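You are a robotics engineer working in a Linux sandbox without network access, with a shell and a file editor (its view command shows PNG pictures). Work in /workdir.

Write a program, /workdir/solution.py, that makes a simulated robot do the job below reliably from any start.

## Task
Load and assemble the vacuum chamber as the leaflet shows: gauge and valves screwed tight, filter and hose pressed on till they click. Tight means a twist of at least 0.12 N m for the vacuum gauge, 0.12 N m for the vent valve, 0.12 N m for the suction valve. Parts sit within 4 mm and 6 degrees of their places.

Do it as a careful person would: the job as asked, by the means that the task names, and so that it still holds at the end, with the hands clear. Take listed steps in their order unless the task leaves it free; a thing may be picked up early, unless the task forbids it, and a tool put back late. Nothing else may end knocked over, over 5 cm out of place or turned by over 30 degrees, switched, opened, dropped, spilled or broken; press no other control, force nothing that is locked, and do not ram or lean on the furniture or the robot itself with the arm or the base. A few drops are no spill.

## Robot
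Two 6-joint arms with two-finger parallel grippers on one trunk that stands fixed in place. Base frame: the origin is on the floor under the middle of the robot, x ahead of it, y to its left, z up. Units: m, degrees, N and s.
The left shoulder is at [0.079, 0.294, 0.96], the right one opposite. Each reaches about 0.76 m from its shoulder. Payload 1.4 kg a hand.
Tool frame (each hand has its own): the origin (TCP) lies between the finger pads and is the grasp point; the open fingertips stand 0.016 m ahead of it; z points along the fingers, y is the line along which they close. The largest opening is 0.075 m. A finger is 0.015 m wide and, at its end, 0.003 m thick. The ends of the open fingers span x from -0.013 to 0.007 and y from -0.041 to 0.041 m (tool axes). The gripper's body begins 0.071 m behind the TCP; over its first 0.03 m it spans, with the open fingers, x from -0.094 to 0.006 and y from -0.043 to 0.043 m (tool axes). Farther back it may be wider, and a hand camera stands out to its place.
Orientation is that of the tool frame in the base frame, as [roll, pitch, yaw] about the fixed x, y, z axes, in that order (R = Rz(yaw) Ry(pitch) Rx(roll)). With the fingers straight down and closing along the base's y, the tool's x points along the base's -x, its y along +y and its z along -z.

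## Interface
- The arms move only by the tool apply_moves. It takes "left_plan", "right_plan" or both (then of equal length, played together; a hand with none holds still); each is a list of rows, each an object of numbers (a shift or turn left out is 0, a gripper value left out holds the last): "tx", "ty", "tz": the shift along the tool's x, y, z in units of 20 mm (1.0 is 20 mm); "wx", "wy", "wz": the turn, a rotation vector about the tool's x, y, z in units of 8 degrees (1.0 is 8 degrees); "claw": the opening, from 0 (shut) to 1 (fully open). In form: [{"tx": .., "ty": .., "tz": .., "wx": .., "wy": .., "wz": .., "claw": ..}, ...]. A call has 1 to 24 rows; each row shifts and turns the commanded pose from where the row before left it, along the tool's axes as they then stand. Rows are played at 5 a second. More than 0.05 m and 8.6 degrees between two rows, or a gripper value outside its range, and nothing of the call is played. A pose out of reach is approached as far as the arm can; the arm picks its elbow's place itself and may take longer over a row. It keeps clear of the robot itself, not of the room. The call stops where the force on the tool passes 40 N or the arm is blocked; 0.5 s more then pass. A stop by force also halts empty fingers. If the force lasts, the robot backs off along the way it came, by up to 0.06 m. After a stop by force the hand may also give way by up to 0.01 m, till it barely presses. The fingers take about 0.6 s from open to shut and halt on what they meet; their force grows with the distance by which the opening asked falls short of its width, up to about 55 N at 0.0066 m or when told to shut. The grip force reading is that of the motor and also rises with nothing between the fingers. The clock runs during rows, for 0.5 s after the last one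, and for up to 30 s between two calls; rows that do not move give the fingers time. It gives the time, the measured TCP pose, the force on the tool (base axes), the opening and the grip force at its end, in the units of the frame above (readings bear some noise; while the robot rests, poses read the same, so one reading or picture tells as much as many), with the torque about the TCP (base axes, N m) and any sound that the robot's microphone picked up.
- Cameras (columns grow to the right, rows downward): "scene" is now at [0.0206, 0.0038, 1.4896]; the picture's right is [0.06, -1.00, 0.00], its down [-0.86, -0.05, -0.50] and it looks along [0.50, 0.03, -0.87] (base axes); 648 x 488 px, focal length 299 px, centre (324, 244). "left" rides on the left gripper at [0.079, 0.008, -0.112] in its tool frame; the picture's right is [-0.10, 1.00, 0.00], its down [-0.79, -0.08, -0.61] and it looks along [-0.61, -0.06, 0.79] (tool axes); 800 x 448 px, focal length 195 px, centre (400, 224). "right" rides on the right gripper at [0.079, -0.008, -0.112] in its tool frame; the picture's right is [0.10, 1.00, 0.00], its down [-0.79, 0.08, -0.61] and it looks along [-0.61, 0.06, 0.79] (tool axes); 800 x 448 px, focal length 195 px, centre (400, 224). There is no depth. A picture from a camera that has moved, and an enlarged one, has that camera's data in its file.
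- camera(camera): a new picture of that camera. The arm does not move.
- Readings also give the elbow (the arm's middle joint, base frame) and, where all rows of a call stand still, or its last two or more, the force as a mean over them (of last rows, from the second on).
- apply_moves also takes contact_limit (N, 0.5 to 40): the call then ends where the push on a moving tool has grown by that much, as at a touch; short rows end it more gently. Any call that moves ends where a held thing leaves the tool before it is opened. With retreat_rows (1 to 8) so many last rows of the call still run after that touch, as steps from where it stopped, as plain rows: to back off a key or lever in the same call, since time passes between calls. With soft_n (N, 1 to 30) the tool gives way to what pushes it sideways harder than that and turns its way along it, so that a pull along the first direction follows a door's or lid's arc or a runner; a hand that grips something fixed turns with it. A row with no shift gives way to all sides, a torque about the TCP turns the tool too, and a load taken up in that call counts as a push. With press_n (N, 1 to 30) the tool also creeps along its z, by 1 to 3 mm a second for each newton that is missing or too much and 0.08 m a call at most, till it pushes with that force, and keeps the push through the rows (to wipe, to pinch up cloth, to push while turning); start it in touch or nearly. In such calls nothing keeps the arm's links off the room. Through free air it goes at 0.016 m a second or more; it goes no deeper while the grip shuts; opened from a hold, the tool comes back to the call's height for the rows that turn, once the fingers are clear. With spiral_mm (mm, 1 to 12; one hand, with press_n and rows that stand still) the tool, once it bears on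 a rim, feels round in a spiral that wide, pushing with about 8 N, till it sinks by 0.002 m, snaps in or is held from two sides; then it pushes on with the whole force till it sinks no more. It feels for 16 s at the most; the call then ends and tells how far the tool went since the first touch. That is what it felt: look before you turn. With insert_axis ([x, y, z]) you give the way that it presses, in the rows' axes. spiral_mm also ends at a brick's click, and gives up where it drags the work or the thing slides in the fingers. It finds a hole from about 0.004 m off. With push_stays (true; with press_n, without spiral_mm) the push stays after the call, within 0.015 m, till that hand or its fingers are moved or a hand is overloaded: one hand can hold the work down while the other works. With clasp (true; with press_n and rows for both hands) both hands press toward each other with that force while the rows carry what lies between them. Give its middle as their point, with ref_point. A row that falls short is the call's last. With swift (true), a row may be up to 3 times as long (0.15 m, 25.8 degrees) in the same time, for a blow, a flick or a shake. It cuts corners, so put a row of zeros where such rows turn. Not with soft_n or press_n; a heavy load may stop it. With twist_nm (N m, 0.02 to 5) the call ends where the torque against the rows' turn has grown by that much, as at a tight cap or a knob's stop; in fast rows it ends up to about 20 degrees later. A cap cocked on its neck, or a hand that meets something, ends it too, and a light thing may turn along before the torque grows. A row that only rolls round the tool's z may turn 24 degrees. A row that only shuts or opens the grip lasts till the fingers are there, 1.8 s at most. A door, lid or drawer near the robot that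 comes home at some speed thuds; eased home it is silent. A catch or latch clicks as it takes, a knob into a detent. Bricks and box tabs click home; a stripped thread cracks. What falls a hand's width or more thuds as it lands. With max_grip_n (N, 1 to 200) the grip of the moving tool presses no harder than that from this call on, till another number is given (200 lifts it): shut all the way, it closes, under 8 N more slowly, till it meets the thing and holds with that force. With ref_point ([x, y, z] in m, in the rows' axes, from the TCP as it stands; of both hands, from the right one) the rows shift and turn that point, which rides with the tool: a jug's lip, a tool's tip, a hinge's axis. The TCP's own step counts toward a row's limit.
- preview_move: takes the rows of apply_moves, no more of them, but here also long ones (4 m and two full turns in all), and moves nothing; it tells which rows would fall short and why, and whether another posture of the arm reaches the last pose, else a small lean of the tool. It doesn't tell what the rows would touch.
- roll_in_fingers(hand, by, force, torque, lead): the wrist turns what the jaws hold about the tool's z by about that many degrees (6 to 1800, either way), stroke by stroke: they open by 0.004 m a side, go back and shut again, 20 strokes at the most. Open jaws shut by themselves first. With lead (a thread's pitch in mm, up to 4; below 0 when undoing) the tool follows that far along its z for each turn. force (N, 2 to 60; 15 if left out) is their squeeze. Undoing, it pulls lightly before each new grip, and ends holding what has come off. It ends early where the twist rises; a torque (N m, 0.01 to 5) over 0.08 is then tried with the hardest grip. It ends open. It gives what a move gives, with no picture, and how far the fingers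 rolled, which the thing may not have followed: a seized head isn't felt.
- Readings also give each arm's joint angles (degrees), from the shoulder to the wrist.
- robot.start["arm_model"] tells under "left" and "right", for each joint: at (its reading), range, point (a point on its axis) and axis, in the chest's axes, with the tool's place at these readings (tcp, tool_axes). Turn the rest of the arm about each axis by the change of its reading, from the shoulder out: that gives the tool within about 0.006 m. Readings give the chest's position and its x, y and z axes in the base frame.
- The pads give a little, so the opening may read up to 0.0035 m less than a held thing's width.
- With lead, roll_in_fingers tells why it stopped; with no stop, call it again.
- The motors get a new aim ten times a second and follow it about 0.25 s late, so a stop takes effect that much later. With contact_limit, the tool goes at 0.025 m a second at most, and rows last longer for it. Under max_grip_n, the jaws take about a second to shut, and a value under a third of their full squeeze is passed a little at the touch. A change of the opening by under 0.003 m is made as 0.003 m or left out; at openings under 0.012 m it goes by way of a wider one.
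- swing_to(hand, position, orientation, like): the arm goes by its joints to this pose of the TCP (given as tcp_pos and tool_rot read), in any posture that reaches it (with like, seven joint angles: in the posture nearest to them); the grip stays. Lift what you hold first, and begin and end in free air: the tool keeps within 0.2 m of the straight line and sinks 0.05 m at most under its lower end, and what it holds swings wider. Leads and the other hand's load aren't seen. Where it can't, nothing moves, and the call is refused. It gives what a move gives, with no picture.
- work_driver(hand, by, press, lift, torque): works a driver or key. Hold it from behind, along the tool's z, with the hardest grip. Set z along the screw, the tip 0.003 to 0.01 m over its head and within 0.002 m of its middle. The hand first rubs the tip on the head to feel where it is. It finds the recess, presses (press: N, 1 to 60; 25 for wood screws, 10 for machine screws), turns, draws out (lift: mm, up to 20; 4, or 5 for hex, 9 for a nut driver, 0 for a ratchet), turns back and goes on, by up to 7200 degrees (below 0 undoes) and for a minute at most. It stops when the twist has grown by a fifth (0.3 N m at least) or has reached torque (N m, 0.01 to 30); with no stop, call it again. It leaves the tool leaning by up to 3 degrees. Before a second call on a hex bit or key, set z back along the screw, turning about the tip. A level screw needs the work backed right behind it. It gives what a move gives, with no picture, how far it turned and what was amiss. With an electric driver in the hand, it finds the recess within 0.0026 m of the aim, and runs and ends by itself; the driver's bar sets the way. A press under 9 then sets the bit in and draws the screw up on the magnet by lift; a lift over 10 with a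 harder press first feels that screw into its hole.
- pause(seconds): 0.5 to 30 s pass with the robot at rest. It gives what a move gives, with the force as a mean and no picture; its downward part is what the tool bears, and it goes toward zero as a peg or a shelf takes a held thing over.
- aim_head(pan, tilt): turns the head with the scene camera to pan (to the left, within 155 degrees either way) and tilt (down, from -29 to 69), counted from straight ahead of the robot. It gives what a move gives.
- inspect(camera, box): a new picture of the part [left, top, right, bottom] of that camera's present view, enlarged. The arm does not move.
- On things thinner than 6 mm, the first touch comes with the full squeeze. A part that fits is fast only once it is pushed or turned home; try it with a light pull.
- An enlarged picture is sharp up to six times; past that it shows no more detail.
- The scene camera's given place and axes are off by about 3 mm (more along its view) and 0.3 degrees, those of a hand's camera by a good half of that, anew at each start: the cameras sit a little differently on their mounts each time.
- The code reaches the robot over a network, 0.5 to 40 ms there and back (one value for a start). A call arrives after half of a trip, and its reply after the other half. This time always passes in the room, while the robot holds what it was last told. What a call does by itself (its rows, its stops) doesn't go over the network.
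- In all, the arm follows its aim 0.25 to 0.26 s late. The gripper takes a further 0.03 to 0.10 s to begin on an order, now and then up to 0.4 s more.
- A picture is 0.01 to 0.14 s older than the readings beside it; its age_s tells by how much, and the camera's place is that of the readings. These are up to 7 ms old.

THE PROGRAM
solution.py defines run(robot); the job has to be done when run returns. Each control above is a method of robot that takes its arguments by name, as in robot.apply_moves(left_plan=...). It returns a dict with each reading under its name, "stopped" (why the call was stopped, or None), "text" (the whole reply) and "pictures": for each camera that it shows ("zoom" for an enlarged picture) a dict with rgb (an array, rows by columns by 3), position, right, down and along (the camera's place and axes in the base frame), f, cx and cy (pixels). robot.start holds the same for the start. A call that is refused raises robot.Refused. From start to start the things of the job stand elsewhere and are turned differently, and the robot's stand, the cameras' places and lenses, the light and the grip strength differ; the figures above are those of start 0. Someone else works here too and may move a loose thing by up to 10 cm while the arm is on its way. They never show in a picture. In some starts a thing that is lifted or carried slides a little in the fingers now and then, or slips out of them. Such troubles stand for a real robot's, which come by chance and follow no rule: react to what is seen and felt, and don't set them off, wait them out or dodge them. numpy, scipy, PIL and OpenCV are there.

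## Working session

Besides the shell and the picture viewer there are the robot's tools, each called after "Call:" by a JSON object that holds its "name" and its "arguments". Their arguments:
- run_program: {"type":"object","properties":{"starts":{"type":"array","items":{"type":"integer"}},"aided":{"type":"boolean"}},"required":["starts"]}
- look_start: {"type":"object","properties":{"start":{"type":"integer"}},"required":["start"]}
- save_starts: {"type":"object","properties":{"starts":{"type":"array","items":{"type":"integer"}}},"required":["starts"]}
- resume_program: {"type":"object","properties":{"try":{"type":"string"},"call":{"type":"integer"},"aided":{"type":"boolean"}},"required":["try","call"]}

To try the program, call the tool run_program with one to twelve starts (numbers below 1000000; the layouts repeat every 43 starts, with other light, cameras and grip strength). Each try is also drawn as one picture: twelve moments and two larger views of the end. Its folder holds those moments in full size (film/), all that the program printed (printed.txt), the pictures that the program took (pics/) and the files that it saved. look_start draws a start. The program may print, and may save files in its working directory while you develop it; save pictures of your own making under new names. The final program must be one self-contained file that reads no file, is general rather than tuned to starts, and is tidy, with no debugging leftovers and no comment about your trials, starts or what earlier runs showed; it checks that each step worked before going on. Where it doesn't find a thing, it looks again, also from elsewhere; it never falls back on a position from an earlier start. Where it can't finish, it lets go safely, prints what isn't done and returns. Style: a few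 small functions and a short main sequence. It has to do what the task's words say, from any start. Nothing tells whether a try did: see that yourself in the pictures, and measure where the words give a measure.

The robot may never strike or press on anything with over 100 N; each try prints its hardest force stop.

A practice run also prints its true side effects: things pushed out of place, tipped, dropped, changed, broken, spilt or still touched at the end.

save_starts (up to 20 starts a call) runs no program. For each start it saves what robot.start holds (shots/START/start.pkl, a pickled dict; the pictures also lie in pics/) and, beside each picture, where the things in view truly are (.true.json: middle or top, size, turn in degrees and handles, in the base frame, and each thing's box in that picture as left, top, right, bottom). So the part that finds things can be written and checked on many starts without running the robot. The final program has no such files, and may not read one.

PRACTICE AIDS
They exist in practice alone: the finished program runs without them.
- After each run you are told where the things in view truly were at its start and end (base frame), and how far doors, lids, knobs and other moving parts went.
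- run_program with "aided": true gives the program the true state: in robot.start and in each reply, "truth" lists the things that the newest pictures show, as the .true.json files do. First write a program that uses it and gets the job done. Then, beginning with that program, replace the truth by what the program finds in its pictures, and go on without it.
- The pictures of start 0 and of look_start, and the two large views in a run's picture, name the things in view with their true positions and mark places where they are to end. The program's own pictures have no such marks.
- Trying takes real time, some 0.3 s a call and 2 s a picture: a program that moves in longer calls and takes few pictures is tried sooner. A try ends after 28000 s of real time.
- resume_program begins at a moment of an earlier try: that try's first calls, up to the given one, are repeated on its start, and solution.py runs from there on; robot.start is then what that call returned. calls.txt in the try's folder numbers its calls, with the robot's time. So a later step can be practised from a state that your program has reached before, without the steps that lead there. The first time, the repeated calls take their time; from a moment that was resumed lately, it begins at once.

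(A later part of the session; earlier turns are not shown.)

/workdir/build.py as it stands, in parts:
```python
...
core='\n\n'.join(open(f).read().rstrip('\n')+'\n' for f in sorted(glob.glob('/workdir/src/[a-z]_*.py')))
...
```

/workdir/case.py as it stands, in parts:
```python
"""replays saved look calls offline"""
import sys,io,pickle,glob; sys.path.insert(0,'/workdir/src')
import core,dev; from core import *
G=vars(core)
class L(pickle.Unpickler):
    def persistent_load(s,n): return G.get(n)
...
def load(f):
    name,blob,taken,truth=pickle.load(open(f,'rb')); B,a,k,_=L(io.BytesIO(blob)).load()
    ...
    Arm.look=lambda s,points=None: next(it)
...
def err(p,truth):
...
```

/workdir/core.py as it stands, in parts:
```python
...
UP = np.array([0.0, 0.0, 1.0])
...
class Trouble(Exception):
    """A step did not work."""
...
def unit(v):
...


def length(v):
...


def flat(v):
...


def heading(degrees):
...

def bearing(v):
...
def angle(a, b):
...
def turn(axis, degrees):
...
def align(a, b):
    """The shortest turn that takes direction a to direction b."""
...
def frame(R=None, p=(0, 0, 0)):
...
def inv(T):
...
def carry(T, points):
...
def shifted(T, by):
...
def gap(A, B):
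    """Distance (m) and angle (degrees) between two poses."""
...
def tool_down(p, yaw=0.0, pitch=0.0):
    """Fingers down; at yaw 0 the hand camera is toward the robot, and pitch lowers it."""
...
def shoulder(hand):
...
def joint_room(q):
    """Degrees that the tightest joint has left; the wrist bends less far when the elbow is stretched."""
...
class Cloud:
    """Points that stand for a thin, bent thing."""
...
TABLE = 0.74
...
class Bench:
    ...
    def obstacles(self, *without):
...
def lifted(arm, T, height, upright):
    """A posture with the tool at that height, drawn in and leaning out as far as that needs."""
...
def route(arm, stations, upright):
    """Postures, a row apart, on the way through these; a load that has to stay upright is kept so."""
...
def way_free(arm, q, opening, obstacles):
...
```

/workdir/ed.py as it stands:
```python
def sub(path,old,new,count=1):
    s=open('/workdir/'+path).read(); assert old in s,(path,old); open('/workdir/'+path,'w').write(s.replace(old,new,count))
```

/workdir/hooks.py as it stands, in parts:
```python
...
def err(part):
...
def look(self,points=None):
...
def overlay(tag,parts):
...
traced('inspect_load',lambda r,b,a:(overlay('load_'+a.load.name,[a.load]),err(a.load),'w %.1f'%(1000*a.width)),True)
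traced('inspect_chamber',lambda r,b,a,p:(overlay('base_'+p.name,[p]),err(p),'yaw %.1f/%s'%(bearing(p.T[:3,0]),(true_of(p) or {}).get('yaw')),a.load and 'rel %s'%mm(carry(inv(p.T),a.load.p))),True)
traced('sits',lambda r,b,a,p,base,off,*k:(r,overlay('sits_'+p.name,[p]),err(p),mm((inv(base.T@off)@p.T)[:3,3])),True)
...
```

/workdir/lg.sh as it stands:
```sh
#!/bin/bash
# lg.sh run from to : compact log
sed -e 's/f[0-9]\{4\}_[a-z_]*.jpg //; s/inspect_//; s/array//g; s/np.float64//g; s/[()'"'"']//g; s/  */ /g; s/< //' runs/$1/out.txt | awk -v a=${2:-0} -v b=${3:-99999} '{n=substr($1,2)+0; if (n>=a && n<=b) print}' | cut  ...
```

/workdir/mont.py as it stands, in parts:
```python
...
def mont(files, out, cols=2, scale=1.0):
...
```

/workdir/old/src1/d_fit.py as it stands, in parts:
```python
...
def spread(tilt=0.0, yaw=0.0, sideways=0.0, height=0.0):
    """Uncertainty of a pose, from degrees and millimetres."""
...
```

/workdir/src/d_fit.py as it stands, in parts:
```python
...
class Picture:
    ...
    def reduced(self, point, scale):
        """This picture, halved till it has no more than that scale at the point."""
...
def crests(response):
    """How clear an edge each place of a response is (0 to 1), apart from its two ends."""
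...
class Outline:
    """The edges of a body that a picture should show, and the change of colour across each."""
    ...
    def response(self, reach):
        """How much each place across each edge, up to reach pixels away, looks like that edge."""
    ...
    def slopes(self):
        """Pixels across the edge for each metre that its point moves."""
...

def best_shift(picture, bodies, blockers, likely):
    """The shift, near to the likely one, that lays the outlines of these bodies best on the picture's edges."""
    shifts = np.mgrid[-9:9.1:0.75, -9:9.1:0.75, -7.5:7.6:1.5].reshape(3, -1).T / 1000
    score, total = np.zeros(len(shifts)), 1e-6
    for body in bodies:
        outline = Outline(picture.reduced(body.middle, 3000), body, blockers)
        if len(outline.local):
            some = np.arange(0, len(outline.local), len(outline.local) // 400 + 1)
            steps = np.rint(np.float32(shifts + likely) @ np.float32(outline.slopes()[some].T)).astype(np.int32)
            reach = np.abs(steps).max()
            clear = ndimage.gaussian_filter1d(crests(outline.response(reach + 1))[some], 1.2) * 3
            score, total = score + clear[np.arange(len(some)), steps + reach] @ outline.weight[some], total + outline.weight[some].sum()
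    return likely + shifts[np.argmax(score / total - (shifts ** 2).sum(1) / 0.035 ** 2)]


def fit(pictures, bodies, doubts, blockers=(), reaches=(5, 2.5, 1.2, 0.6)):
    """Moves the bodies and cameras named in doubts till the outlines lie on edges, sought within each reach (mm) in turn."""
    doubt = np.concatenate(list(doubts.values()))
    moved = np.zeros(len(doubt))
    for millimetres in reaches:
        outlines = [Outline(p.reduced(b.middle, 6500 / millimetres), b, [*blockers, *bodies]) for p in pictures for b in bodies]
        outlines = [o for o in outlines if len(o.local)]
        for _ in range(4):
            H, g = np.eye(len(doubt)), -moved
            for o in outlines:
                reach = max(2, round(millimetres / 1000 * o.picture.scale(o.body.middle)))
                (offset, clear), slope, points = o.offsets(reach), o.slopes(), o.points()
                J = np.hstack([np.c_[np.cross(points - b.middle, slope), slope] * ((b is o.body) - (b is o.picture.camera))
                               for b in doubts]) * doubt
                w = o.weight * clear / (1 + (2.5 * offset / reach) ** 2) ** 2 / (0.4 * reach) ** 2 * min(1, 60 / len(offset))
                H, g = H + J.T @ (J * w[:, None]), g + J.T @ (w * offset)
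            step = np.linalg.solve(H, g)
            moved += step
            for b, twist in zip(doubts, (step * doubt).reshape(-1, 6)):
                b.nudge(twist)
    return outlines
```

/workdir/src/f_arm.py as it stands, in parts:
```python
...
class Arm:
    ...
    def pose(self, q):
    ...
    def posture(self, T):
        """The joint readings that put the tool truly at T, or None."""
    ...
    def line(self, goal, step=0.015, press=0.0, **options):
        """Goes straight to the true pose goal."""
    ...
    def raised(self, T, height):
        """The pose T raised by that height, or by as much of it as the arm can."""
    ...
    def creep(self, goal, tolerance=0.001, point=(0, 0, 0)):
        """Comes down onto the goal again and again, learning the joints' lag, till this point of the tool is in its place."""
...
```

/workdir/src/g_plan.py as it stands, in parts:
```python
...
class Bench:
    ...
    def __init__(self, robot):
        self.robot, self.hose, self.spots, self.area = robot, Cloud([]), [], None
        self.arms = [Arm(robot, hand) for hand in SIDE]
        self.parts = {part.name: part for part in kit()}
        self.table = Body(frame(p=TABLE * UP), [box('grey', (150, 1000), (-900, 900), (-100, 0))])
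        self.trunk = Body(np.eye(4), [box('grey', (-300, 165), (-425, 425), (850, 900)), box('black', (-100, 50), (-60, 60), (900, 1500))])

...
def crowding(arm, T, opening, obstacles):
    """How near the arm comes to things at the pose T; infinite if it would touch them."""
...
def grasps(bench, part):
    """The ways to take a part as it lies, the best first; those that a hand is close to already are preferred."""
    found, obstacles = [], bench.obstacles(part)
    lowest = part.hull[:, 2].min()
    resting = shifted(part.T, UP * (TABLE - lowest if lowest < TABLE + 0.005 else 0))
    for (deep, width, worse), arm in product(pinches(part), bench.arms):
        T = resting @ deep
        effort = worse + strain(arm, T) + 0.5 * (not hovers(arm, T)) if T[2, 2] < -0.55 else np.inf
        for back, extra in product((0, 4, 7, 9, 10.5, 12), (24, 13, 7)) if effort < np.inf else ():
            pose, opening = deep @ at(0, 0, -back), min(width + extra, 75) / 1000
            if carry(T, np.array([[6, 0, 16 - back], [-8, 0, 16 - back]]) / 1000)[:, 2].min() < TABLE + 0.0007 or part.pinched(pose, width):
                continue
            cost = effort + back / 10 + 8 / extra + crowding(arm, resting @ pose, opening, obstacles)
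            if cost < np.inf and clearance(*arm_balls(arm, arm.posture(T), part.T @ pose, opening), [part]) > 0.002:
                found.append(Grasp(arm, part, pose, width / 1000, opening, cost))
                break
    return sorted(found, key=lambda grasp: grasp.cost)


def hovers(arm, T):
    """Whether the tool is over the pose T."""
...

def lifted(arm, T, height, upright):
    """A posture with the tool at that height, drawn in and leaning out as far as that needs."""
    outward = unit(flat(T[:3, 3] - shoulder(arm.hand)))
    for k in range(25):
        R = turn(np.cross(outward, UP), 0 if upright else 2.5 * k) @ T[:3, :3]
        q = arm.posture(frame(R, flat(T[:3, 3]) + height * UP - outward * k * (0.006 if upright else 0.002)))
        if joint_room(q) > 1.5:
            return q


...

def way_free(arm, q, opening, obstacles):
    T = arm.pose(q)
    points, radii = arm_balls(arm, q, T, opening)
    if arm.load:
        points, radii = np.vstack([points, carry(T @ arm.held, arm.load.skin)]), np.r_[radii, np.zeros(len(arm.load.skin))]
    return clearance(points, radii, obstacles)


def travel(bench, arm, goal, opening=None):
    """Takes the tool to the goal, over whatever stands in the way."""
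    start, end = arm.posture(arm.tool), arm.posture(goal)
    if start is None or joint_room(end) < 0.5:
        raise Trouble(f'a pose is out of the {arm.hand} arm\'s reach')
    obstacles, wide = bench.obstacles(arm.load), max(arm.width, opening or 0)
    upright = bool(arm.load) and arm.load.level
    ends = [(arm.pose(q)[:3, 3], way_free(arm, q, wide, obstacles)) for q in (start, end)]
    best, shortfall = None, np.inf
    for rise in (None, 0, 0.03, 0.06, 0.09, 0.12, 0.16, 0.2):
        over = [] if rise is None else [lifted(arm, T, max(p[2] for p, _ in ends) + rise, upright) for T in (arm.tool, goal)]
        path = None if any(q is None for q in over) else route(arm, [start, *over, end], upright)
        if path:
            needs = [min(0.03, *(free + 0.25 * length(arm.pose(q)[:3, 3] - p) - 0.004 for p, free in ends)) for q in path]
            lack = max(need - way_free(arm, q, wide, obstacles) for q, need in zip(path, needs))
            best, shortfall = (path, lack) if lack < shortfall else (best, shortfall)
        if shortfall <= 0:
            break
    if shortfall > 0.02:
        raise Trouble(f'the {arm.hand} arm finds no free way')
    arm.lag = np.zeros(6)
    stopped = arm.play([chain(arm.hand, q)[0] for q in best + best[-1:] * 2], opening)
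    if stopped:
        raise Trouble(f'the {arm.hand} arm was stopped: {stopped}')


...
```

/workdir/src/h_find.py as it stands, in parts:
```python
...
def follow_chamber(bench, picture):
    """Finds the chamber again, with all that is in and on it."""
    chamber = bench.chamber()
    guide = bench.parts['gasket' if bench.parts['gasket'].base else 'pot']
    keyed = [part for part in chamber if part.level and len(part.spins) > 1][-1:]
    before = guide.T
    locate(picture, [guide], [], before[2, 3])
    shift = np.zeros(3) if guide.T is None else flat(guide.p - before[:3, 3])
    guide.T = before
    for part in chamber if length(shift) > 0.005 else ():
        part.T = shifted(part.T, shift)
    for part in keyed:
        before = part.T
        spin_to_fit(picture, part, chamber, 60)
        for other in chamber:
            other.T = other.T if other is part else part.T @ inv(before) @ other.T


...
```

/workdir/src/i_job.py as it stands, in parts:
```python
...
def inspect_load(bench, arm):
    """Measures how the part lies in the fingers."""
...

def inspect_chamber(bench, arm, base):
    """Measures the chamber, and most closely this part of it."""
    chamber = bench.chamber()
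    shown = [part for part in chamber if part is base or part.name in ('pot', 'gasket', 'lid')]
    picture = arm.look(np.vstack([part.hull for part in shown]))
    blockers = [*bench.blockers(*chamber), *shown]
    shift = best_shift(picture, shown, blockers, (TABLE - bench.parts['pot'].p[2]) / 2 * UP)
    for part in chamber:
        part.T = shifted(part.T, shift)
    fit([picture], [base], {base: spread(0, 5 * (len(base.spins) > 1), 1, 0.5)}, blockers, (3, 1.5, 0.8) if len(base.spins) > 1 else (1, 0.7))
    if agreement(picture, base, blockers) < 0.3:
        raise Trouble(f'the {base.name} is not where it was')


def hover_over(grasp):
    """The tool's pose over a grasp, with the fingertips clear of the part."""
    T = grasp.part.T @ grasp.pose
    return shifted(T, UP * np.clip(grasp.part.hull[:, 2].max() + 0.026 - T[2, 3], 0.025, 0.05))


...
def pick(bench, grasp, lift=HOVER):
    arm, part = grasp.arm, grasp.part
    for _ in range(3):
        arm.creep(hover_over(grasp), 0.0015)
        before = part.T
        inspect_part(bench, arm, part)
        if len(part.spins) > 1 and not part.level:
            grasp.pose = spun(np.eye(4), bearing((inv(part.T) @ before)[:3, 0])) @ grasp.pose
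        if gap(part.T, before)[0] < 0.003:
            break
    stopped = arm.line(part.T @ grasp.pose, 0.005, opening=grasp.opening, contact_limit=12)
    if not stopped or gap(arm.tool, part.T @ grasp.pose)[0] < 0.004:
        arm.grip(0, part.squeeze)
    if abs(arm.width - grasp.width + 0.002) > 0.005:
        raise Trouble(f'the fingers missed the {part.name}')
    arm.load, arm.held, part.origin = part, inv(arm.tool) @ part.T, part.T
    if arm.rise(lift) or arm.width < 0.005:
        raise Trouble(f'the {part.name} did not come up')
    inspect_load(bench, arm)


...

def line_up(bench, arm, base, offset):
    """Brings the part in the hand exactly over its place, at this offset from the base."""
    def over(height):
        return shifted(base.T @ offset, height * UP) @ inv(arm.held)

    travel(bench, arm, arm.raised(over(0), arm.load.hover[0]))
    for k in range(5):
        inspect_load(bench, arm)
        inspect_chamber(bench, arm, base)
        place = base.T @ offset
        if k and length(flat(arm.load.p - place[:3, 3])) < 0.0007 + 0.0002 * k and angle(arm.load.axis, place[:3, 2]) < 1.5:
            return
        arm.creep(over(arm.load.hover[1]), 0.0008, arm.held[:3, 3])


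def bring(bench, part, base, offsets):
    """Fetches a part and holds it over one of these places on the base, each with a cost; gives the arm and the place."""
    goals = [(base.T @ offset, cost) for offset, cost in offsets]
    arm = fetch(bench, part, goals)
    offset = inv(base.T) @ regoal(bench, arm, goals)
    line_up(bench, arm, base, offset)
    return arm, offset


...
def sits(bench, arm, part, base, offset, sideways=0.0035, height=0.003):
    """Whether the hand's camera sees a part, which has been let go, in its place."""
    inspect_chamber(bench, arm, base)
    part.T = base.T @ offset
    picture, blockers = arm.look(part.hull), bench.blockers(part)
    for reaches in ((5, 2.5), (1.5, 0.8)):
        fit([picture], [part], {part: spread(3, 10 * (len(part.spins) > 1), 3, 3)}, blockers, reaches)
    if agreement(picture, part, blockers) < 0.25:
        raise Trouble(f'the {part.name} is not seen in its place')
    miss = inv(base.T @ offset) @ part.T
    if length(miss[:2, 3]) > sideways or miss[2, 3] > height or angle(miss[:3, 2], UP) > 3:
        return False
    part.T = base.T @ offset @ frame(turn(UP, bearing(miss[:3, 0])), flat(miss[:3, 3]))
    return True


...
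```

```bash
cd /workdir; ./lg.sh 030_start4 30 | grep -v "> pick\|> appr\|END" | awk 'NR>22' | head -60; echo; ./lg.sh 030_start16 50 | grep -v "> pick\|> appr\|END\|> clear" | head -64
```

```text
[66 133s] load left [0.45], [-2. 0.1 3.9] tilt 2/1, w 41.4
[67 133s] chamber left carrier [0.63], [-2.5 0.1 0.2] tilt 0/0, yaw 90.7/-89.0, rel [ 36.1 1.9 104.8]
[72 148s] load left [0.57], [-1. -2.4 3.9] tilt 0/1, w 41.4
[73 148s] chamber left carrier [0.54], [-0.9 -2. 0.3] tilt 0/0, yaw 91.1/-89.0, rel [43.7 1.4 20.6]
[78 163s] load left [0.56], [-0.4 -2. 3.3] tilt 0/1, w 41.4
[79 163s] chamber left carrier [0.57], [-0.5 -1.9 0.3] tilt 0/0, yaw 91.5/-89.0, rel [42. -0.3 22.1]
[84 169s] chamber left carrier [0.55], [-1.7 -0.6 0.3] tilt 0/0, yaw 91.4/-89.0, None
[85 169s] sits left first cup carrier True, [0.31], [-1.6 -0.3 0.1] tilt 0/0, [-0.2, -0.1, 0. ]
[85 169s] DONE first cup
[86 174s] STATE 86 second cup
[89 187s] part left second cup [0.85], [-0.9 -2.1 1.2] tilt 0/0
[89 187s] approach second cup left [253. 35. 796.] pitch 0 yaw -105 cost 0.9 open 58 hold [ 0. 0. 56.] -> left [381. 27. 805.] pitch 0 yaw 66
[92 199s] part left second cup [0.75], [-1.5 -3.2 1.3] tilt 0/0
[96 205s] load left [0.62], [-1.8 -2.8 2. ] tilt 0/0, w 42.2
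[96 205s] > line_up left carrier
[99 212s] load left [0.66], [-1.3 -1.6 1.4] tilt 2/2, w 41.4
[100 212s] chamber left carrier [0.64], [-3.2 -2.2 0.3] tilt 0/0, yaw 91.3/-89.0, rel [-40.4 -3.9 105.2]
[104 223s] load left [0.73], [-1.5 -3.9 1.1] tilt 0/1, w 41.4
[105 223s] chamber left carrier [0.58], [-2.4 -3.6 0. ] tilt 0/0, yaw 93.2/-89.0, rel [-40.4 2.3 22.1]
[108 231s] load left [0.73], [-1.5 -3.7 1. ] tilt 0/1, w 41.4
[109 231s] chamber left carrier [0.58], [-3.2 -4.4 -0.1] tilt 0/0, yaw 93.9/-89.0, rel [-41.4 -0.8 22.1]
[114 237s] chamber left carrier [0.49], [-3.7 -3. 0. ] tilt 0/0, yaw 93.3/-89.0, None
[115 237s] sits left second cup carrier True, [0.26], [-3.4 -4.1 -0.2] tilt 0/0, [1.1, 0.2, 0. ]
[115 237s] DONE second cup
[125 242s] survey gask 5 pump ? leaf 16 lid 1 pot 4 hold 1 gaug 1 suct 6 vent 4 filt 3 coup 5
[125 242s] STATE 125 gasket
[127 269s] part left gasket [0.8], [-0.4 -0.9 -0.7] tilt 0/0
[127 269s] approach gasket left [446. 330. 756.] pitch 10 yaw 75 cost 1.7 open 37 hold [-77.6 19.5 16.9] -> left [370. 145. 831.] pitch 10 yaw 6
[130 277s] part left gasket [0.82], [-0.1 0.1 -0.9] tilt 0/0
[134 282s] load left [0.77], [-0. 0.1 -1.9] tilt 1/1, w 12.2
[134 282s] > line_up left pot
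[137 289s] load left [0.65], [-2.3 -2.4 1.4] tilt 0/1, w 12.2
[138 289s] chamber left pot [0.56], [-3.3 -2.4 3.8] tilt 0/0, yaw -89.2/-90.0, rel [ -2. 3. 120.3]
[141 297s] load left [0.68], [-1.9 -2.3 0.6] tilt 0/1, w 11.8
[142 297s] chamber left pot [0.71], [-2. -2.8 4.6] tilt 0/0, yaw -89.2/-90.0, rel [-0.5 -0.9 89.8]
[147 311s] load left [0.69], [-2.3 -2.4 1.2] tilt 0/1, w 11.8
[148 311s] chamber left pot [0.7], [-2.6 -2.5 4.1] tilt 0/0, yaw -89.2/-90.0, rel [-0.1 0.3 91.9]
[153 317s] chamber left pot [0.71], [-2. -1.8 6.5] tilt 0/0, yaw -89.2/-90.0, None
[154 317s] sits left gasket pot True, [0.52], [-1.7 -1.4 4.2] tilt 0/0, [ 0.5, -0.6, 0. ]
[154 317s] DONE gasket
[155 322s] STATE 155 lid
[157 327s] part right lid [0.6], [-1.8 0.4 2.1] tilt 0/0
[157 327s] approach lid right [ 358. -164. 774.] pitch 20 yaw -2 cost 1.1 open 49 hold [-0. -2.4 35.6] -> right [377. 68. 862.] pitch 20 yaw 1
[160 336s] part right lid [0.6], [-1.3 -0.7 2.4] tilt 0/0
[164 340s] load right [0.53], [ 0.7 -0.5 2.8] tilt 3/2, w 24.1
[164 340s] > line_up right gasket
[165 343s] TROUBLE in line_up the right arm was stopped: stopped in row 6 right hand: the held thing left the tool; the commanded pose is now the measured one
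[165 343s] > clear_hands
[178 350s] survey pump ? leaf 16 lid 0 pot 2 hold 1 gaug 38 suct 6 vent 8 filt 3 coup 5
[178 350s] STATE 178 lid
[180 376s] part right lid [0.6], [-1.5 0.1 2.2] tilt 0/0
[180 376s] approach lid right [ 341. -171. 774.] pitch 20 yaw -5 cost 1.1 open 49 hold [-0. -2.4 35.6] -> right [377. 68. 862.] pitch 20 yaw 1
[183 385s] part right lid [0.6], [-0.4 -1.5 2.7] tilt 0/0
[187 390s] load right [0.5], [ 1.2 -1. 3.1] tilt 3/2, w 24.4
[187 390s] > line_up right gasket
[189 395s] load right [0.54], [2. 1. 3.] tilt 2/2, w 24.4
[190 395s] TROUBLE in chamber the gasket is not where it was
[190 395s] chamber right gasket [0.0], [5.8 2.3 2.6] tilt 0/0, yaw -159.2/113.0, rel [17.6 2.9 44.5]
[190 395s] TROUBLE in line_up the gasket is not where it was
[190 395s] > clear_hands

[51 108s] chamber left pot [0.71], [5.7 0.3 8.2] tilt 0/0, yaw -93.3/-93.0, None
[52 108s] sits left carrier pot True, [0.56], [ 6. -0.7 5.7] tilt 0/0, [0.8, 1.4, 0. ]
[52 108s] DONE carrier
[54 119s] STATE 54 first cup
[56 130s] part left first cup [0.73], [ 2.3 -0.4 6.2] tilt 0/0
[56 130s] approach first cup left [223. 40. 796.] pitch 0 yaw -90 cost 1.6 open 50 hold [ 0. 0. 50.] -> left [391. 37. 805.] pitch 0 yaw -94
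[59 142s] part left first cup [0.75], [2.6 0.1 6.9] tilt 0/0
[60 143s] TROUBLE in pick the fingers missed the first cup
[73 152s] survey gask 5 pump ? leaf 3 firs 4 seco 3 lid 3 pot 5 hold 3 gaug 3 suct 5 vent 3 filt 3 coup 15
[73 152s] STATE 73 second cup
[76 189s] part left second cup [0.83], [-0.8 -2.2 7.5] tilt 0/0
[76 189s] approach second cup left [ 218. -108. 807.] pitch -10 yaw 15 cost 1.5 open 69 hold [ 0.7 0.2 59.9] -> left [395. 36. 815.] pitch -10 yaw -115
[79 201s] part left second cup [0.81], [-0.3 -3.1 7.5] tilt 1/0
[83 207s] load left [0.73], [ 0. -2. 9.4] tilt 1/0, w 43.6
[83 207s] > line_up left carrier
[85 213s] load left [0.62], [5.5 2.5 6.8] tilt 1/2, w 43.6
[86 213s] chamber left carrier [0.51], [6.4 0.8 6.2] tilt 0/0, yaw -96.6/-93.0, rel [-40. -2.1 87.7]
[89 221s] load left [0.68], [3.9 0.4 6. ] tilt 0/1, w 43.6
[90 221s] chamber left carrier [0.51], [ 3.5 -1.5 5.1] tilt 0/0, yaw -95.1/-93.0, rel [-44.5 3.4 22.9]
[96 239s] load left [0.68], [2.7 0.1 6. ] tilt 0/0, w 43.6
[97 239s] chamber left carrier [0.53], [ 3. -0.9 5.9] tilt 0/0, yaw -95.4/-93.0, rel [-41.3 0.7 21.1]
[102 245s] chamber left carrier [0.53], [ 3.8 -0.6 6.2] tilt 0/0, yaw -93.7/-93.0, None
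[103 245s] sits left second cup carrier True, [0.69], [4.4 0.9 5.9] tilt 0/0, [-0.8, 0.5, 0. ]
[103 245s] DONE second cup
[105 251s] STATE 105 first cup
[108 264s] part right first cup [0.8], [2.2 2.1 5.1] tilt 0/0
[108 264s] approach first cup right [223. 42. 794.] pitch 0 yaw 90 cost 1.7 open 50 hold [ 0. 0. 50.] -> right [383. -47. 805.] pitch 0 yaw 86
[110 273s] part right first cup [0.74], [0.4 2.9 5. ] tilt 0/0
[111 275s] TROUBLE in pick the fingers missed the first cup
[124 284s] survey gask 5 pump ? leaf 3 firs 4 lid 3 pot 3 hold 3 gaug 3 suct 5 vent 3 filt 3 coup 15
[124 284s] STATE 124 first cup
[127 319s] part right first cup [0.82], [1.3 2.1 5.3] tilt 0/0
[127 319s] approach first cup right [222. 42. 795.] pitch 0 yaw 90 cost 1.8 open 50 hold [ 0. 0. 50.] -> right [379. -46. 805.] pitch 0 yaw 80
[131 335s] part right first cup [0.79], [1.8 2.4 5.3] tilt 0/0
[132 337s] TROUBLE in pick the fingers missed the first cup
[145 346s] survey gask 5 pump ? leaf 3 firs 4 lid 3 pot 3 hold 3 gaug 3 suct 5 vent 3 filt 3 coup 15
[145 346s] STATE 145 first cup
[148 380s] part right first cup [0.78], [0.5 2.8 5.2] tilt 0/0
[152 398s] part left first cup [0.85], [ 0. -0.2 6.2] tilt 0/0
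[152 398s] approach first cup left [222. 39. 808.] pitch -10 yaw -30 cost 1.6 open 69 hold [ 1.1 -0.6 62.9] -> left [379. -45. 818.] pitch -10 yaw 60
[155 411s] part left first cup [0.87], [0.3 0. 6.2] tilt 0/0
[159 417s] load left [0.69], [-0.5 0.4 7.6] tilt 1/0, w 43.9
[159 417s] > line_up left carrier
[161 422s] load left [0.75], [ 4.1 -1.2 5.6] tilt 1/1, w 43.9
[162 422s] chamber left carrier [0.66], [ 4.4 -3.5 3.3] tilt 0/0, yaw -95.9/-93.0, rel [38.2 -5.1 97.3]
[166 433s] load left [0.76], [ 2.1 -2.4 5.5] tilt 0/1, w 43.9
[167 433s] chamber left carrier [0.5], [ 2.4 -3.7 3.5] tilt 0/0, yaw -95.4/-93.0, rel [40.6 1.6 20.1]
[169 437s] load left [0.76], [ 1.4 -2.6 5.4] tilt 0/1, w 43.9
[170 437s] chamber left carrier [0.52], [ 1.5 -4.8 3.6] tilt 0/0, yaw -95.4/-93.0, rel [41.3 -0.4 21.8]
[175 443s] chamber left carrier [0.58], [ 3.4 -4. 5.2] tilt 0/0, yaw -93.8/-93.0, None
[176 443s] sits left first cup carrier True, [0.46], [ 4.1 -3.8 5. ] tilt 0/0, [ 0.2, -0.5, 0. ]
[176 443s] DONE first cup
[187 450s] survey gask 5 pump ? leaf 3 lid 3 pot 3 hold 3 gaug 3 suct 5 vent 3 filt 3 coup 15
[187 450s] STATE 187 gasket
[189 476s] part left gasket [0.78], [0.2 2. 2.4] tilt 1/0
[189 476s] approach gasket left [448. 269. 760.] pitch 10 yaw 15 cost 1.6 open 37 hold [-21.9 77. 16.9] -> left [397. 72. 836.] pitch 10 yaw -10
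[192 484s] part left gasket [0.78], [-0.1 2.5 2.4] tilt 1/0
[196 490s] load left [0.77], [1. 2.1 2.7] tilt 1/1, w 11.6
[196 490s] > line_up left pot
[198 493s] load left [0.76], [ 0.9 -1.8 5.3] tilt 1/2, w 11.6
[199 493s] chamber left pot [0.53], [ 7.5 -2.9 5.3] tilt 0/0, yaw -105.3/-93.0, rel [ -1.9 -5.4 114.8]
[203 504s] load left [0.77], [ 1.2 -1.7 4.4] tilt 1/1, w 11.6
[204 504s] chamber left pot [0.39], [ 9.7 -6.2 12.1] tilt 0/0, yaw -105.3/-93.0, rel [-2.6 -3.2 83.1]
[206 508s] load left [0.75], [ 1.7 -1.2 4.4] tilt 0/0, w 11.6
```

```bash
cd /workdir; ./lg.sh 030_start16 206 | grep -v END; python mont.py v/m.jpg 3 0.62 runs/030_start16/f0199* runs/030_start16/f0204* runs/030_start16/f0207* runs/030_start4/f0190* runs/030_start4/f0115* runs/030_start16/f0059*;  python - <<'E'
import sys; sys.path.insert(0,'src'); import dev
L=dev.load('runs/030_start16')
for n in (60,111,132):
    r=L[n]['reply']; h='left' if 'left_plan' in L[n]['args'] else 'right'; print(n,r['stopped'],r[h+'_tcp_pos'],r[h+'_width'],r[h+'_wrist_force'],r[h+'_joint angles'],L[n-2]['reply'][h+'_tcp_pos'],L[n-2]['reply'][h+'_wrist_force'])
E
```

```text
[206 508s] load left [0.75], [ 1.7 -1.2 4.4] tilt 0/0, w 11.6
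[207 508s] chamber left pot [0.5], [ 8.1 -2.1 4.9] tilt 0/0, yaw -105.3/-93.0, rel [ 3.5 2.6 96.3]
[212 523s] load left [0.77], [ 2.2 -1.1 4.8] tilt 0/1, w 11.6
[213 523s] chamber left pot [0.51], [ 7.9 -1.9 5.2] tilt 0/0, yaw -105.3/-93.0, rel [-0.2 1.3 89.4]
[218 528s] chamber left pot [0.63], [ 6.4 -2.8 5.6] tilt 0/0, yaw -105.3/-93.0, None
[219 528s] TROUBLE in sits the gasket is not seen in its place
[219 528s] sits left gasket pot None, [0.19], [-3.8 -1.2 -3.2] tilt 1/12, [ 0.5, -0.7, 0.4]
[219 528s] cpu 192
60 None [0.2107, 0.0328, 0.8211] 0.0498 [0.2, -0.8, 0.2] [62.6, 23.8, 0.0, 113.1, 40.9, 87.6, -23.6] [0.2104, 0.0327, 0.8261] [-0.4, -0.1, 0.7]
111 None [0.2202, 0.0467, 0.8102] 0.0502 [0.0, 0.9, 1.1] [67.9, 40.4, 0.0, 89.3, 49.6, 89.8, -24.9] [0.2206, 0.0458, 0.8292] [0.2, -0.5, 0.4]
132 None [0.2206, 0.0475, 0.8111] 0.0502 [0.2, 0.3, 0.9] [67.9, 40.2, 0.0, 89.2, 49.6, 89.8, -25.1] [0.2201, 0.0473, 0.8306] [-0.6, 1.1, 1.2]
```

View /workdir/v/m.jpg

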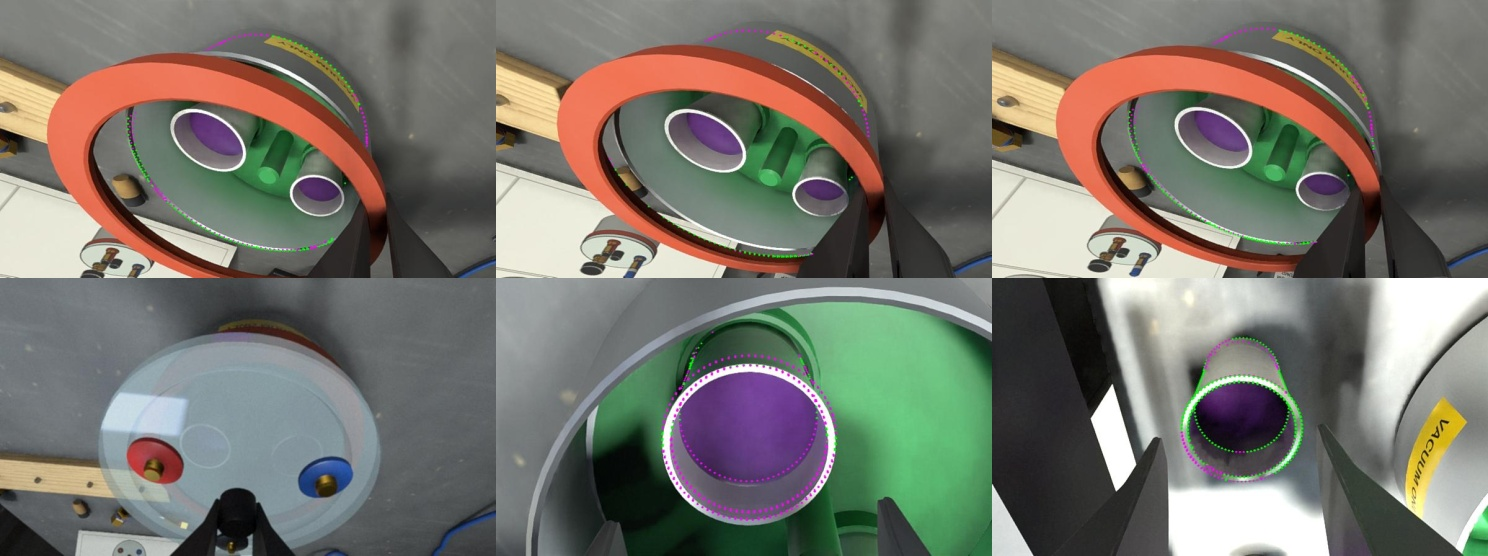

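```bash
cd /workdir; python - <<'E'
import sys; sys.path.insert(0,'src'); import dev
L=dev.load('runs/030_start16')
for n in (60,111):
    r=L[n]['reply']; print([l for l in r['text'].split('\n') if not l.startswith(('left_','right_','chest','head','time'))], len(L[n]['args'].get('left_plan') or L[n]['args'].get('right_plan')))
from case import *
for f in ('030_start0/case_0095_inspect_load','030_start0/case_0254_inspect_load'):
    name,B,a,k,pics,truth=load('runs/%s.pkl'%f); G[name](*a,**k); arm=a[1]
    print(arm.q.round(),joint_room(arm.q))
    base=B.parts['pot']; goal={'second cup':tool_down([.439,-.023,.810+.095],67,-10),'lid':tool_down([.441,.017,.862+.045],-77,-20)}[arm.load.name]
    print(arm.posture(goal).round(),joint_room(arm.posture(goal)))
    start,end=arm.posture(arm.tool),arm.posture(goal); obstacles=B.obstacles(arm.load)
    ends = [(arm.pose(q)[:3, 3], way_free(arm, q, arm.width, obstacles)) for q in (start, end)]; print(ends)
    for rise in (None,0,0.03,0.06):
        over = [] if rise is None else [lifted(arm, T, max(p[2] for p, _ in ends) + rise, True) for T in (arm.tool, goal)]
        print(rise,[None if q is None else q.round() for q in over])
        if any(q is None for q in over): continue
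        p=route(arm,[start,*over,end],False); p2=[arm.posture(frame(align((T @ arm.held)[:3, 2], UP) @ T[:3, :3], T[:3, 3])) for T in map(arm.pose,p)]
        print([round(joint_room(q)) for q in p2]); print([round(1000*way_free(arm,q,arm.width,obstacles)) for q in p])
E
```

```text
["left hand out of reach, approached as far as the arm can: row 2 (row 2: the arm would meet the robot's body; short by 0.005 m and 0.0 degrees)", "left joints allow a turn about the tool's z of: [0.0, -150.0]"] 7
["right hand out of reach, approached as far as the arm can: row 5 (row 5: the arm would meet the robot's body; short by 0.004 m and 0.0 degrees)", "right joints allow a turn about the tool's z of: [150.0, 0.0]"] 7
[-65.  51.  67.  65.  84.  51.] 20.625
[ -32.   46.   59.   69.  102. -103.] 15.361551092803055
[(array([ 0.3032, -0.0633,  0.8347]), np.float64(0.03664803333632983)), (array([ 0.4388, -0.0228,  0.9049]), np.float64(0.02514303395996509))]
None []
[18, 15, 13, 11, 9, 7, 6, 4, 4, 3, 3, 3, 3, 3, 4, 5, 7, 8, 9, 11, 12, 14, 15, 16]
[40, 40, 40, 18, 16, 14, 13, 13, 13, 14, 12, 9, 6, 3, 1, -1, 0, 2, 5, 8, 13, 17, 21, 25]
0 [array([-65.,  48.,  55.,  79.,  84.,  51.]), array([ -32.,   46.,   59.,   69.,  102., -103.])]
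[13, 5, 3, 1, -1, -3, -4, -6, -7, -7, -8, -8, -7, -6, -5, -4, -2, 0, 2, 4, 6, 8, 10, 13, 15, 16, 16]
[39, 40, 40, 40, 40, 40, 40, 40, 40, 31, 28, 24, 20, 19, 19, 18, 19, 18, 18, 19, 19, 20, 21, 22, 24, 25, 25]
0.03 [array([-65.,  43.,  58.,  82.,  84.,  51.]), array([ -32.,   46.,   52.,   76.,  102., -103.])]
[15, 9, 2, 0, -2, -4, -6, -7, -9, -10, -11, -12, -12, -12, -12, -11, -10, -9, -7, -5, -3, -1, 1, 3, 5, 7, 9, 16]
[37, 40, 40, 40, 40, 40, 40, 40, 40, 40, 40, 40, 40, 40, 40, 40, 40, 40, 40, 40, 40, 40, 40, 40, 40, 40, 40, 25]
0.06 [array([-66.,  35.,  64.,  83.,  84.,  50.]), array([ -32.,   44.,   50.,   81.,  102., -102.])]
[16, 11, 6, 2, 0, -2, -4, -6, -7, -9, -10, -11, -12, -12, -12, -12, -12, -11, -11, -9, -8, -7, -5, -3, -2, 0, 2, 4, 10, 16]
[35, 34, 40, 38, 40, 40, 40, 40, 40, 40, 40, 40, 40, 40, 40, 40, 40, 40, 40, 40, 40, 40, 40, 40, 40, 40, 40, 40, 40, 25]
[ 30.  34. 108.  46. 107. -67.] 41.6
[ 29.  46.  64.  66.  70. 107.] 10.72231111604954
[(array([ 0.3775, -0.216 ,  0.8057]), np.float64(0.023885880062960482)), (array([0.441, 0.017, 0.907]), 0.04)]
None []
[37, 32, 28, 24, 20, 16, 12, 9, 6, 3, 1, 0, -1, -1, -1, 0, 2, 4, 7, 9, 12, 15, 17, 11]
[24, 24, 25, 19, 13, 12, 16, 9, -1, -1, -2, -2, -2, -2, -2, -2, -1, -2, -2, 4, 12, 23, 34, 40]
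0 [array([ 31.,  24.,  98.,  67., 107., -67.]), array([ 29.,  46.,  64.,  66.,  70., 107.])]
[34, 28, 21, 18, 14, 11, 8, 4, 1, -2, -4, -6, -8, -9, -10, -10, -10, -8, -6, -4, -1, 2, 6, 9, 13, 16, 11, 11]
[33, 40, 40, 40, 40, 40, 40, 40, 40, 40, 35, 33, 27, 25, 21, 19, 18, 15, 14, 15, 16, 18, 22, 27, 33, 39, 40, 40]
0.03 [array([ 31.,  23.,  93.,  73., 107., -67.]), array([ 29.,  45.,  57.,  72.,  70., 107.])]
[34, 28, 21, 15, 11, 8, 4, 1, -3, -6, -9, -12, -14, -16, -18, -19, -19, -18, -17, -15, -12, -9, -6, -2, 1, 5, 9, 11, 11]
[32, 40, 40, 40, 40, 40, 40, 40, 40, 40, 40, 40, 40, 40, 40, 40, 40, 40, 40, 40, 40, 40, 40, 40, 40, 40, 40, 40, 40]
0.06 [array([ 31.,  22.,  87.,  79., 107., -67.]), array([ 29.,  46.,  48.,  80.,  70., 107.])]
[35, 28, 21, 15, 8, 4, 0, -3, -7, -10, -14, -17, -20, -23, -26, -29, -31, -99, -99, -99, -99, -26, -21, -17, -13, -8, -4, 0, 4, 9, 11, 11]
[31, 40, 40, 40, 40, 40, 40, 40, 40, 40, 40, 40, 40, 40, 40, 40, 40, 40, 40, 40, 40, 40, 40, 40, 40, 40, 40, 40, 40, 40, 40, 40]
```

```bash
cd /workdir; python - <<'E'
from ed import sub
s=open('src/d_fit.py').read(); a=s.index('def best_shift'); b=s.index('def fit(pictures')
s=s[:a]+'''def best_shift(picture, bodies, blockers, likely, doubt):
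    """The shift, within some doubt (m) of the likely one, that lays the bodies' outlines best on edges; and the share that is missed."""
    shifts = np.mgrid[-9:9.1:0.75, -9:9.1:0.75, -7.5:7.6:1.5].reshape(3, -1).T / 1000
    score, total = np.zeros(len(shifts)), 0
    for body in bodies:
        outline = Outline(picture.reduced(body.middle, 3000), body, blockers)
        if len(outline.local):
            some = np.arange(0, len(outline.local), len(outline.local) // 300 + 1)
            steps = np.rint(np.float32(shifts + likely) @ np.float32(outline.slopes()[some].T)).astype(np.int32)
            reach = np.abs(steps).max()
            clear = ndimage.gaussian_filter1d(crests(outline.response(reach + 1))[some], 1.2) * 3
            score, total = score + clear[np.arange(len(some)), steps + reach] @ outline.weight[some], total + outline.weight[some].sum()
    best = np.argmax(score / (total + 60) - (shifts ** 2).sum(1) / (8 * doubt) ** 2)
    return likely + shifts[best], (total - score[best]) / (total + 30)


'''+s[b:]
open('src/d_fit.py','w').write(s)
s=open('src/i_job.py').read(); a=s.index('def inspect_chamber'); b=s.index('def hover_over')
s=s[:a]+'''def inspect_chamber(bench, arm, base, doubt=0.004):
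    """Measures the chamber, and most closely this part of it."""
    chamber, keyed = bench.chamber(), len(base.spins) > 1
    picture, blockers = arm.look(np.vstack([part.hull for part in chamber])), bench.blockers()
    shift, missed = best_shift(picture, chamber, blockers, (TABLE - bench.parts['pot'].p[2]) * (doubt > 0.003) / 2 * UP, doubt)
    if missed > 0.7:
        raise Trouble(f'the {base.name} is not where it was')
    for part in chamber:
        part.T = shifted(part.T, shift)
    fit([picture], [base], {base: spread(0, 3 * keyed, 0.7, 0.4)}, blockers, (3, 1.5, 0.8) if keyed else (1, 0.7))


'''+s[b:]
a=s.index('def line_up'); b=s.index('def bring')
s=s[:a]+'''def line_up(bench, arm, base, offset):
    """Brings the part in the hand exactly over its place, at this offset from the base. A wide part first stays aside to clear the view."""
    part, top = arm.load, arm.raised(base.T @ offset @ inv(arm.held), arm.load.hover[0])
    asides = [shifted(top, 0.05 * heading(bearing(-top[:3, 0]) + way)) for way in (0, 50, -50, 100, -100) if part.radius > 0.07]
    travel(bench, arm, next((T for T in asides if joint_room(arm.posture(T)) > 3 and crowding(arm, T, arm.width, bench.obstacles(part)) == 0), top))
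    for k in range(5):
        inspect_load(bench, arm)
        inspect_chamber(bench, arm, base, 0.0015 if k else 0.004)
        place = base.T @ offset
        if k and length(flat(part.p - place[:3, 3])) < 0.0007 + 0.0002 * k and angle(part.axis, UP) < 1.5:
            return
        arm.creep(shifted(place, part.hover[1] * UP) @ inv(arm.held), 0.0008, arm.held[:3, 3])


'''+s[b:]
open('src/i_job.py','w').write(s)
sub('src/i_job.py','''frame(turn(UP, bearing(miss[:3, 0])), flat(miss[:3, 3]))''','''frame(turn(UP, bearing(miss[:3, 0])), flat(carry(miss, 1.5 * part.pivot[2] * UP)))''')
sub('src/i_job.py','''    stopped = arm.line(part.T @ grasp.pose, 0.005, opening=grasp.opening, contact_limit=12)
''','''    stopped = arm.line(part.T @ grasp.pose, 0.005, opening=grasp.opening, contact_limit=12)
''')
sub('src/i_job.py','''        raise Trouble(f'the fingers missed the {part.name}')''','''        bench.misses.append(part.T @ grasp.pose)
        raise Trouble(f'the fingers missed the {part.name}')''')
sub('src/g_plan.py','self.robot, self.hose, self.spots, self.area = robot, Cloud([]), [], None','self.robot, self.hose, self.spots, self.area, self.misses = robot, Cloud([]), [], None, []')
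sub('src/g_plan.py','''0.5 * (not hovers(arm, T)) if T[2, 2] < -0.55 else np.inf
''','''0.5 * (not hovers(arm, T)) if T[2, 2] < -0.55 else np.inf
        effort += sum(length(T[:3, 3] - miss[:3, 3]) < 0.02 and abs(T[:3, 1] @ miss[:3, 1]) > 0.9 for miss in bench.misses)
''')
sub('src/g_plan.py','(-300, 165)','(-300, 171)')
s=open('src/g_plan.py').read(); a=s.index('def lifted'); b=s.index('def way_free')
s=s[:a]+'''def lifted(arm, T, height, lean):
    """A posture with the tool at that height, drawn in and leaning out (by no more than lean) as far as that needs."""
    outward = unit(flat(T[:3, 3] - shoulder(arm.hand)))
    for k in range(25):
        R = turn(np.cross(outward, UP), min(2.5 * k, lean)) @ T[:3, :3]
        q = arm.posture(frame(R, flat(T[:3, 3]) + height * UP - outward * k * (0.006 if lean < 90 else 0.002)))
        if joint_room(q) > 1.5:
            return q


def route(arm, stations, lean):
    """Postures, a row apart, on the way through these; a load leans by no more than so many degrees."""
    path = []
    for a, b in zip(stations, stations[1:]):
        distance, degrees = gap(arm.pose(a), arm.pose(b))
        n = int(max(distance / 0.036, degrees / 7.5, np.abs(b - a).max() / 7.5)) + 1
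        path += list(np.linspace(a, b, n + 1)[1:])
    for k, T in enumerate(map(arm.pose, path[:-1]) if lean < 90 else ()):
        if (over := angle(axis := (T @ arm.held)[:3, 2], UP) - lean) > 0:
            path[k] = arm.posture(frame(turn(np.cross(axis, UP), over) @ T[:3, :3], T[:3, 3]))
    return path if min(map(joint_room, path)) > min(0.5, joint_room(stations[0]) - 1) else None


'''+s[b:]
open('src/g_plan.py','w').write(s)
sub('src/g_plan.py','''    upright = bool(arm.load) and arm.load.level
''','')
sub('src/g_plan.py','''    for rise in (None, 0, 0.03, 0.06, 0.09, 0.12, 0.16, 0.2):''','''    for lean, rise in product((5, 15, 28) if arm.load and arm.load.level else [90], (None, 0, 0.03, 0.06, 0.09, 0.12, 0.16, 0.2)):''')
sub('src/g_plan.py','+ rise, upright)','+ rise, lean)')
sub('src/g_plan.py','end], upright)','end], lean)')
sub('src/h_find.py','''    for part in chamber if length(shift) > 0.005 else ():
        part.T = shifted(part.T, shift)
    for part in keyed:''','''    for part in chamber if length(shift) > 0.005 else ():
        part.T = shifted(part.T, shift)
    for part in keyed if length(shift) > 0.015 else ():''')
sub('hooks.py',"lambda r,b,a,p:(overlay('base_'+p.name,[p])","lambda r,b,a,p,*k:(overlay('base_'+p.name,[p]+[o for o in b.chamber() if o is not p])")
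E
python build.py hooks.py x5.py; cat > c1.py <<'E'
from case import *
import time
bs=core.best_shift
def spy(*a):
    r=bs(*a); spy.r=r; return r
core.best_shift=spy
for f in sorted(glob.glob('runs/030_start*/case_*chamber.pkl')):
    name,B,a,k,pics,truth=load(f); base=a[2]; e0=err(base,truth); t=time.time()
    try: G[name](*a,**k)
    except Trouble as e: print(e)
    print(f[9:27],base.name,e0,err(base,truth),round(spy.r[1],2),a[1].load and err(a[1].load,truth),round(time.time()-t,1))
E
python c1.py
```

```text
start0/case_0043_i pot [-5.3 -6.8  3.2] [-0.6 -7.   4.9] 0.48 [-0.8 -6.5  3.3] 0.1
start0/case_0051_i pot [-0.6 -7.   5. ] [-0.5 -6.5  7. ] 0.31 [-1.4 -5.7  3.8] 0.0
start0/case_0071_i carrier [ 1.2 -6.9  4.4] [-1.1 -7.6  2.4] 0.41 [-1.7 -5.8  2.7] 0.1
start0/case_0075_i carrier [-1.2 -7.6  2.4] [-1.2 -8.   1.7] 0.44 [-2.1 -6.4  2.5] 0.1
start0/case_0079_i carrier [-1.2 -7.9  1.8] [-0.7 -7.8  2.8] 0.48 [-1.3 -7.1  3.4] 0.1
start0/case_0147_i carrier [-2.2 -6.8  4.6] [-4.5 -9.   2.6] 0.48 [ 0.2 -8.4  5.4] 0.1
start0/case_0151_i carrier [ -0.1 -10.    2.5] [ -1.8 -11.9   1.5] 0.61 [ -1.6 -10.9   3.7] 0.1
start0/case_0157_i carrier [ -1.8 -11.9   1.5] [ -1.4 -11.5   2.5] 0.6 [ -1.3 -10.9   4.4] 0.1
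start0/case_0234_i pot [ -1.6 -10.3   5.7] [-1.5 -7.1  6. ] 0.49 [-2.8 -5.6  2.5] 0.1
start0/case_0238_i pot [-1.5 -7.1  6. ] [-2.3 -8.2  4.7] 0.46 [-3.  -7.7  1.7] 0.1
start16/case_0042_ pot [1.3 2.  3.2] [ 5.8 -0.7  4.8] 0.38 [ 5.2 -0.   5.7] 0.0
start16/case_0046_ pot [ 5.7 -0.7  4.9] [ 5.8 -0.1  7.2] 0.29 [ 5.3 -0.3  6. ] 0.0
start16/case_0086_ carrier [ 6.  -0.7  5.7] [6.2 0.7 6.2] 0.43 [5.5 1.5 6.8] 0.1
start16/case_0090_ carrier [6.4 0.8 6.2] [ 3.5 -1.5  5.1] 0.46 [ 3.9 -0.6  6. ] 0.1
start16/case_0097_ carrier [ 3.5 -1.5  5.1] [ 2.9 -0.9  5.9] 0.39 [2.7 0.1 6. ] 0.1
start16/case_0162_ carrier [ 3.8 -0.6  6.2] [ 1.5 -1.   0.3] 0.51 [ 4.1 -1.2  5.6] 0.1
start16/case_0167_ carrier [ 4.4 -3.5  3.3] [-0.2  0.3  2. ] 0.58 [ 2.1 -2.4  5.5] 0.1
start16/case_0170_ carrier [ 2.4 -3.7  3.5] [-0.3  1.1 -2.5] 0.54 [ 1.4 -2.6  5.4] 0.1
start16/case_0199_ pot [ 2.9 -2.5  7.7] [ 1.5 -1.4  8.7] 0.49 [ 0.9 -1.8  5.3] 0.1
start16/case_0204_ pot [ 7.5 -2.9  5.3] [ 1.1 -0.4  7. ] 0.54 [ 1.2 -1.7  4.4] 0.1
the pot is not where it was
start16/case_0207_ pot [ 9.7 -6.2 12.1] [ 9.7 -6.2 12.1] 0.72 [ 1.7 -1.2  4.4] 0.1
start16/case_0213_ pot [ 8.1 -2.1  4.9] [2.6 0.6 6.9] 0.56 [ 2.2 -1.1  4.8] 0.1
start4/case_0041_i pot [-3.8 -0.5  3.2] [-2.5  1.2  1.8] 0.39 [-3.2 -1.8  0.9] 0.0
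start4/case_0045_i pot [-2.5  1.3  1.8] [-1.9 -2.2  4. ] 0.42 [-3.5 -2.8  1.3] 0.0
start4/case_0048_i pot [-1.9 -2.2  4. ] [-1.9 -1.5  5.1] 0.41 [-2.8 -1.8  1.5] 0.0
start4/case_0067_i carrier [-4.2 -2.8  0.4] [-2.5  0.   0.4] 0.43 [-2.   0.1  3.9] 0.1
start4/case_0073_i carrier [-2.5  0.1  0.2] [-0.9 -1.9  0.4] 0.45 [-1.  -1.4  3.9] 0.1
start4/case_0079_i carrier [-0.9 -2.   0.3] [-0.5 -1.9  0.3] 0.43 [-0.4 -2.   3.3] 0.1
start4/case_0100_i carrier [-1.7 -0.6  0.3] [-3.2 -2.2  0.3] 0.38 [-1.3 -1.6  1.4] 0.1
start4/case_0105_i carrier [-3.2 -2.2  0.3] [-2.3 -3.4  0. ] 0.55 [-1.5 -3.9  1.1] 0.1
start4/case_0109_i carrier [-2.4 -3.6  0. ] [-2.5 -3.5 -1.2] 0.57 [-1.5 -4.7  1. ] 0.1
start4/case_0138_i pot [-2.8 -3.   3.2] [-3.1 -3.3  3.4] 0.38 [-2.3 -2.4  1.4] 0.1
start4/case_0142_i pot [-3.3 -2.4  3.8] [-2.  -2.8  4.6] 0.34 [-1.9 -2.3  1.6] 0.1
start4/case_0148_i pot [-2.  -2.8  4.6] [-2.7 -3.5  3.9] 0.35 [-2.3 -2.4  1.2] 0.1
start4/case_0190_i gasket [-1.7 -1.4  4.2] [5.8 2.3 2.6] 0.53 [2. 1. 3.] 0.1
start4/case_0221_i gasket [-3.1  0.5  2.6] [3.6 4.3 3.3] 0.48 [0.6 2.3 3.6] 0.1
start4/case_0252_i gasket [-3.1  0.5  3.3] [5.2 2.8 3.7] 0.48 [2.1 1.8 3.3] 0.1
```

```bash
cd /workdir; cat > c2.py <<'E'
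from case import *
from mont import mont
ims=[]
for f in sys.argv[1:]:
    name,B,a,k,pics,truth=load(glob.glob('runs/'+f+'*.pkl')[0])
    try: print(G[name](*a,**k))
    except Trouble as e: print(e)
    parts=B.chamber() if name=='inspect_chamber' else [a[1].load] if name=='inspect_load' else [a[2]]
    print([(p.name,err(p,truth),round(bearing(p.T[:3,0]),1)) for p in parts])
    ims.append(overlay(pics[-1],B,parts))
mont(ims,'v/m.jpg',2,0.9 if len(ims)<5 else 0.75)
E
python c2.py 030_start0/case_0151 030_start0/case_0147 030_start4/case_0109 030_start4/case_0073
```

```text
None
[('carrier', array([ -1.8, -11.9,   1.5]), 85.1), ('first cup', array([  2.4, -10.1,   1.4]), -178.6), ('pot', array([ -1.3, -10.1,   4.2]), -98.2)]
None
[('carrier', array([-4.5, -9. ,  2.6]), 82.0), ('first cup', array([ 0.1, -8.6,  2.4]), -178.6), ('pot', array([-3.6, -8.6,  5.2]), -98.2)]
None
[('carrier', array([-2.5, -3.5, -1.2]), 93.2), ('first cup', array([-2.4, -2.6, -1.4]), -128.6), ('pot', array([-2.1, -3. ,  1.7]), -89.2)]
None
[('carrier', array([-0.9, -1.9,  0.4]), 91.0), ('pot', array([-0.6, -2.3,  3.2]), -89.2)]
```

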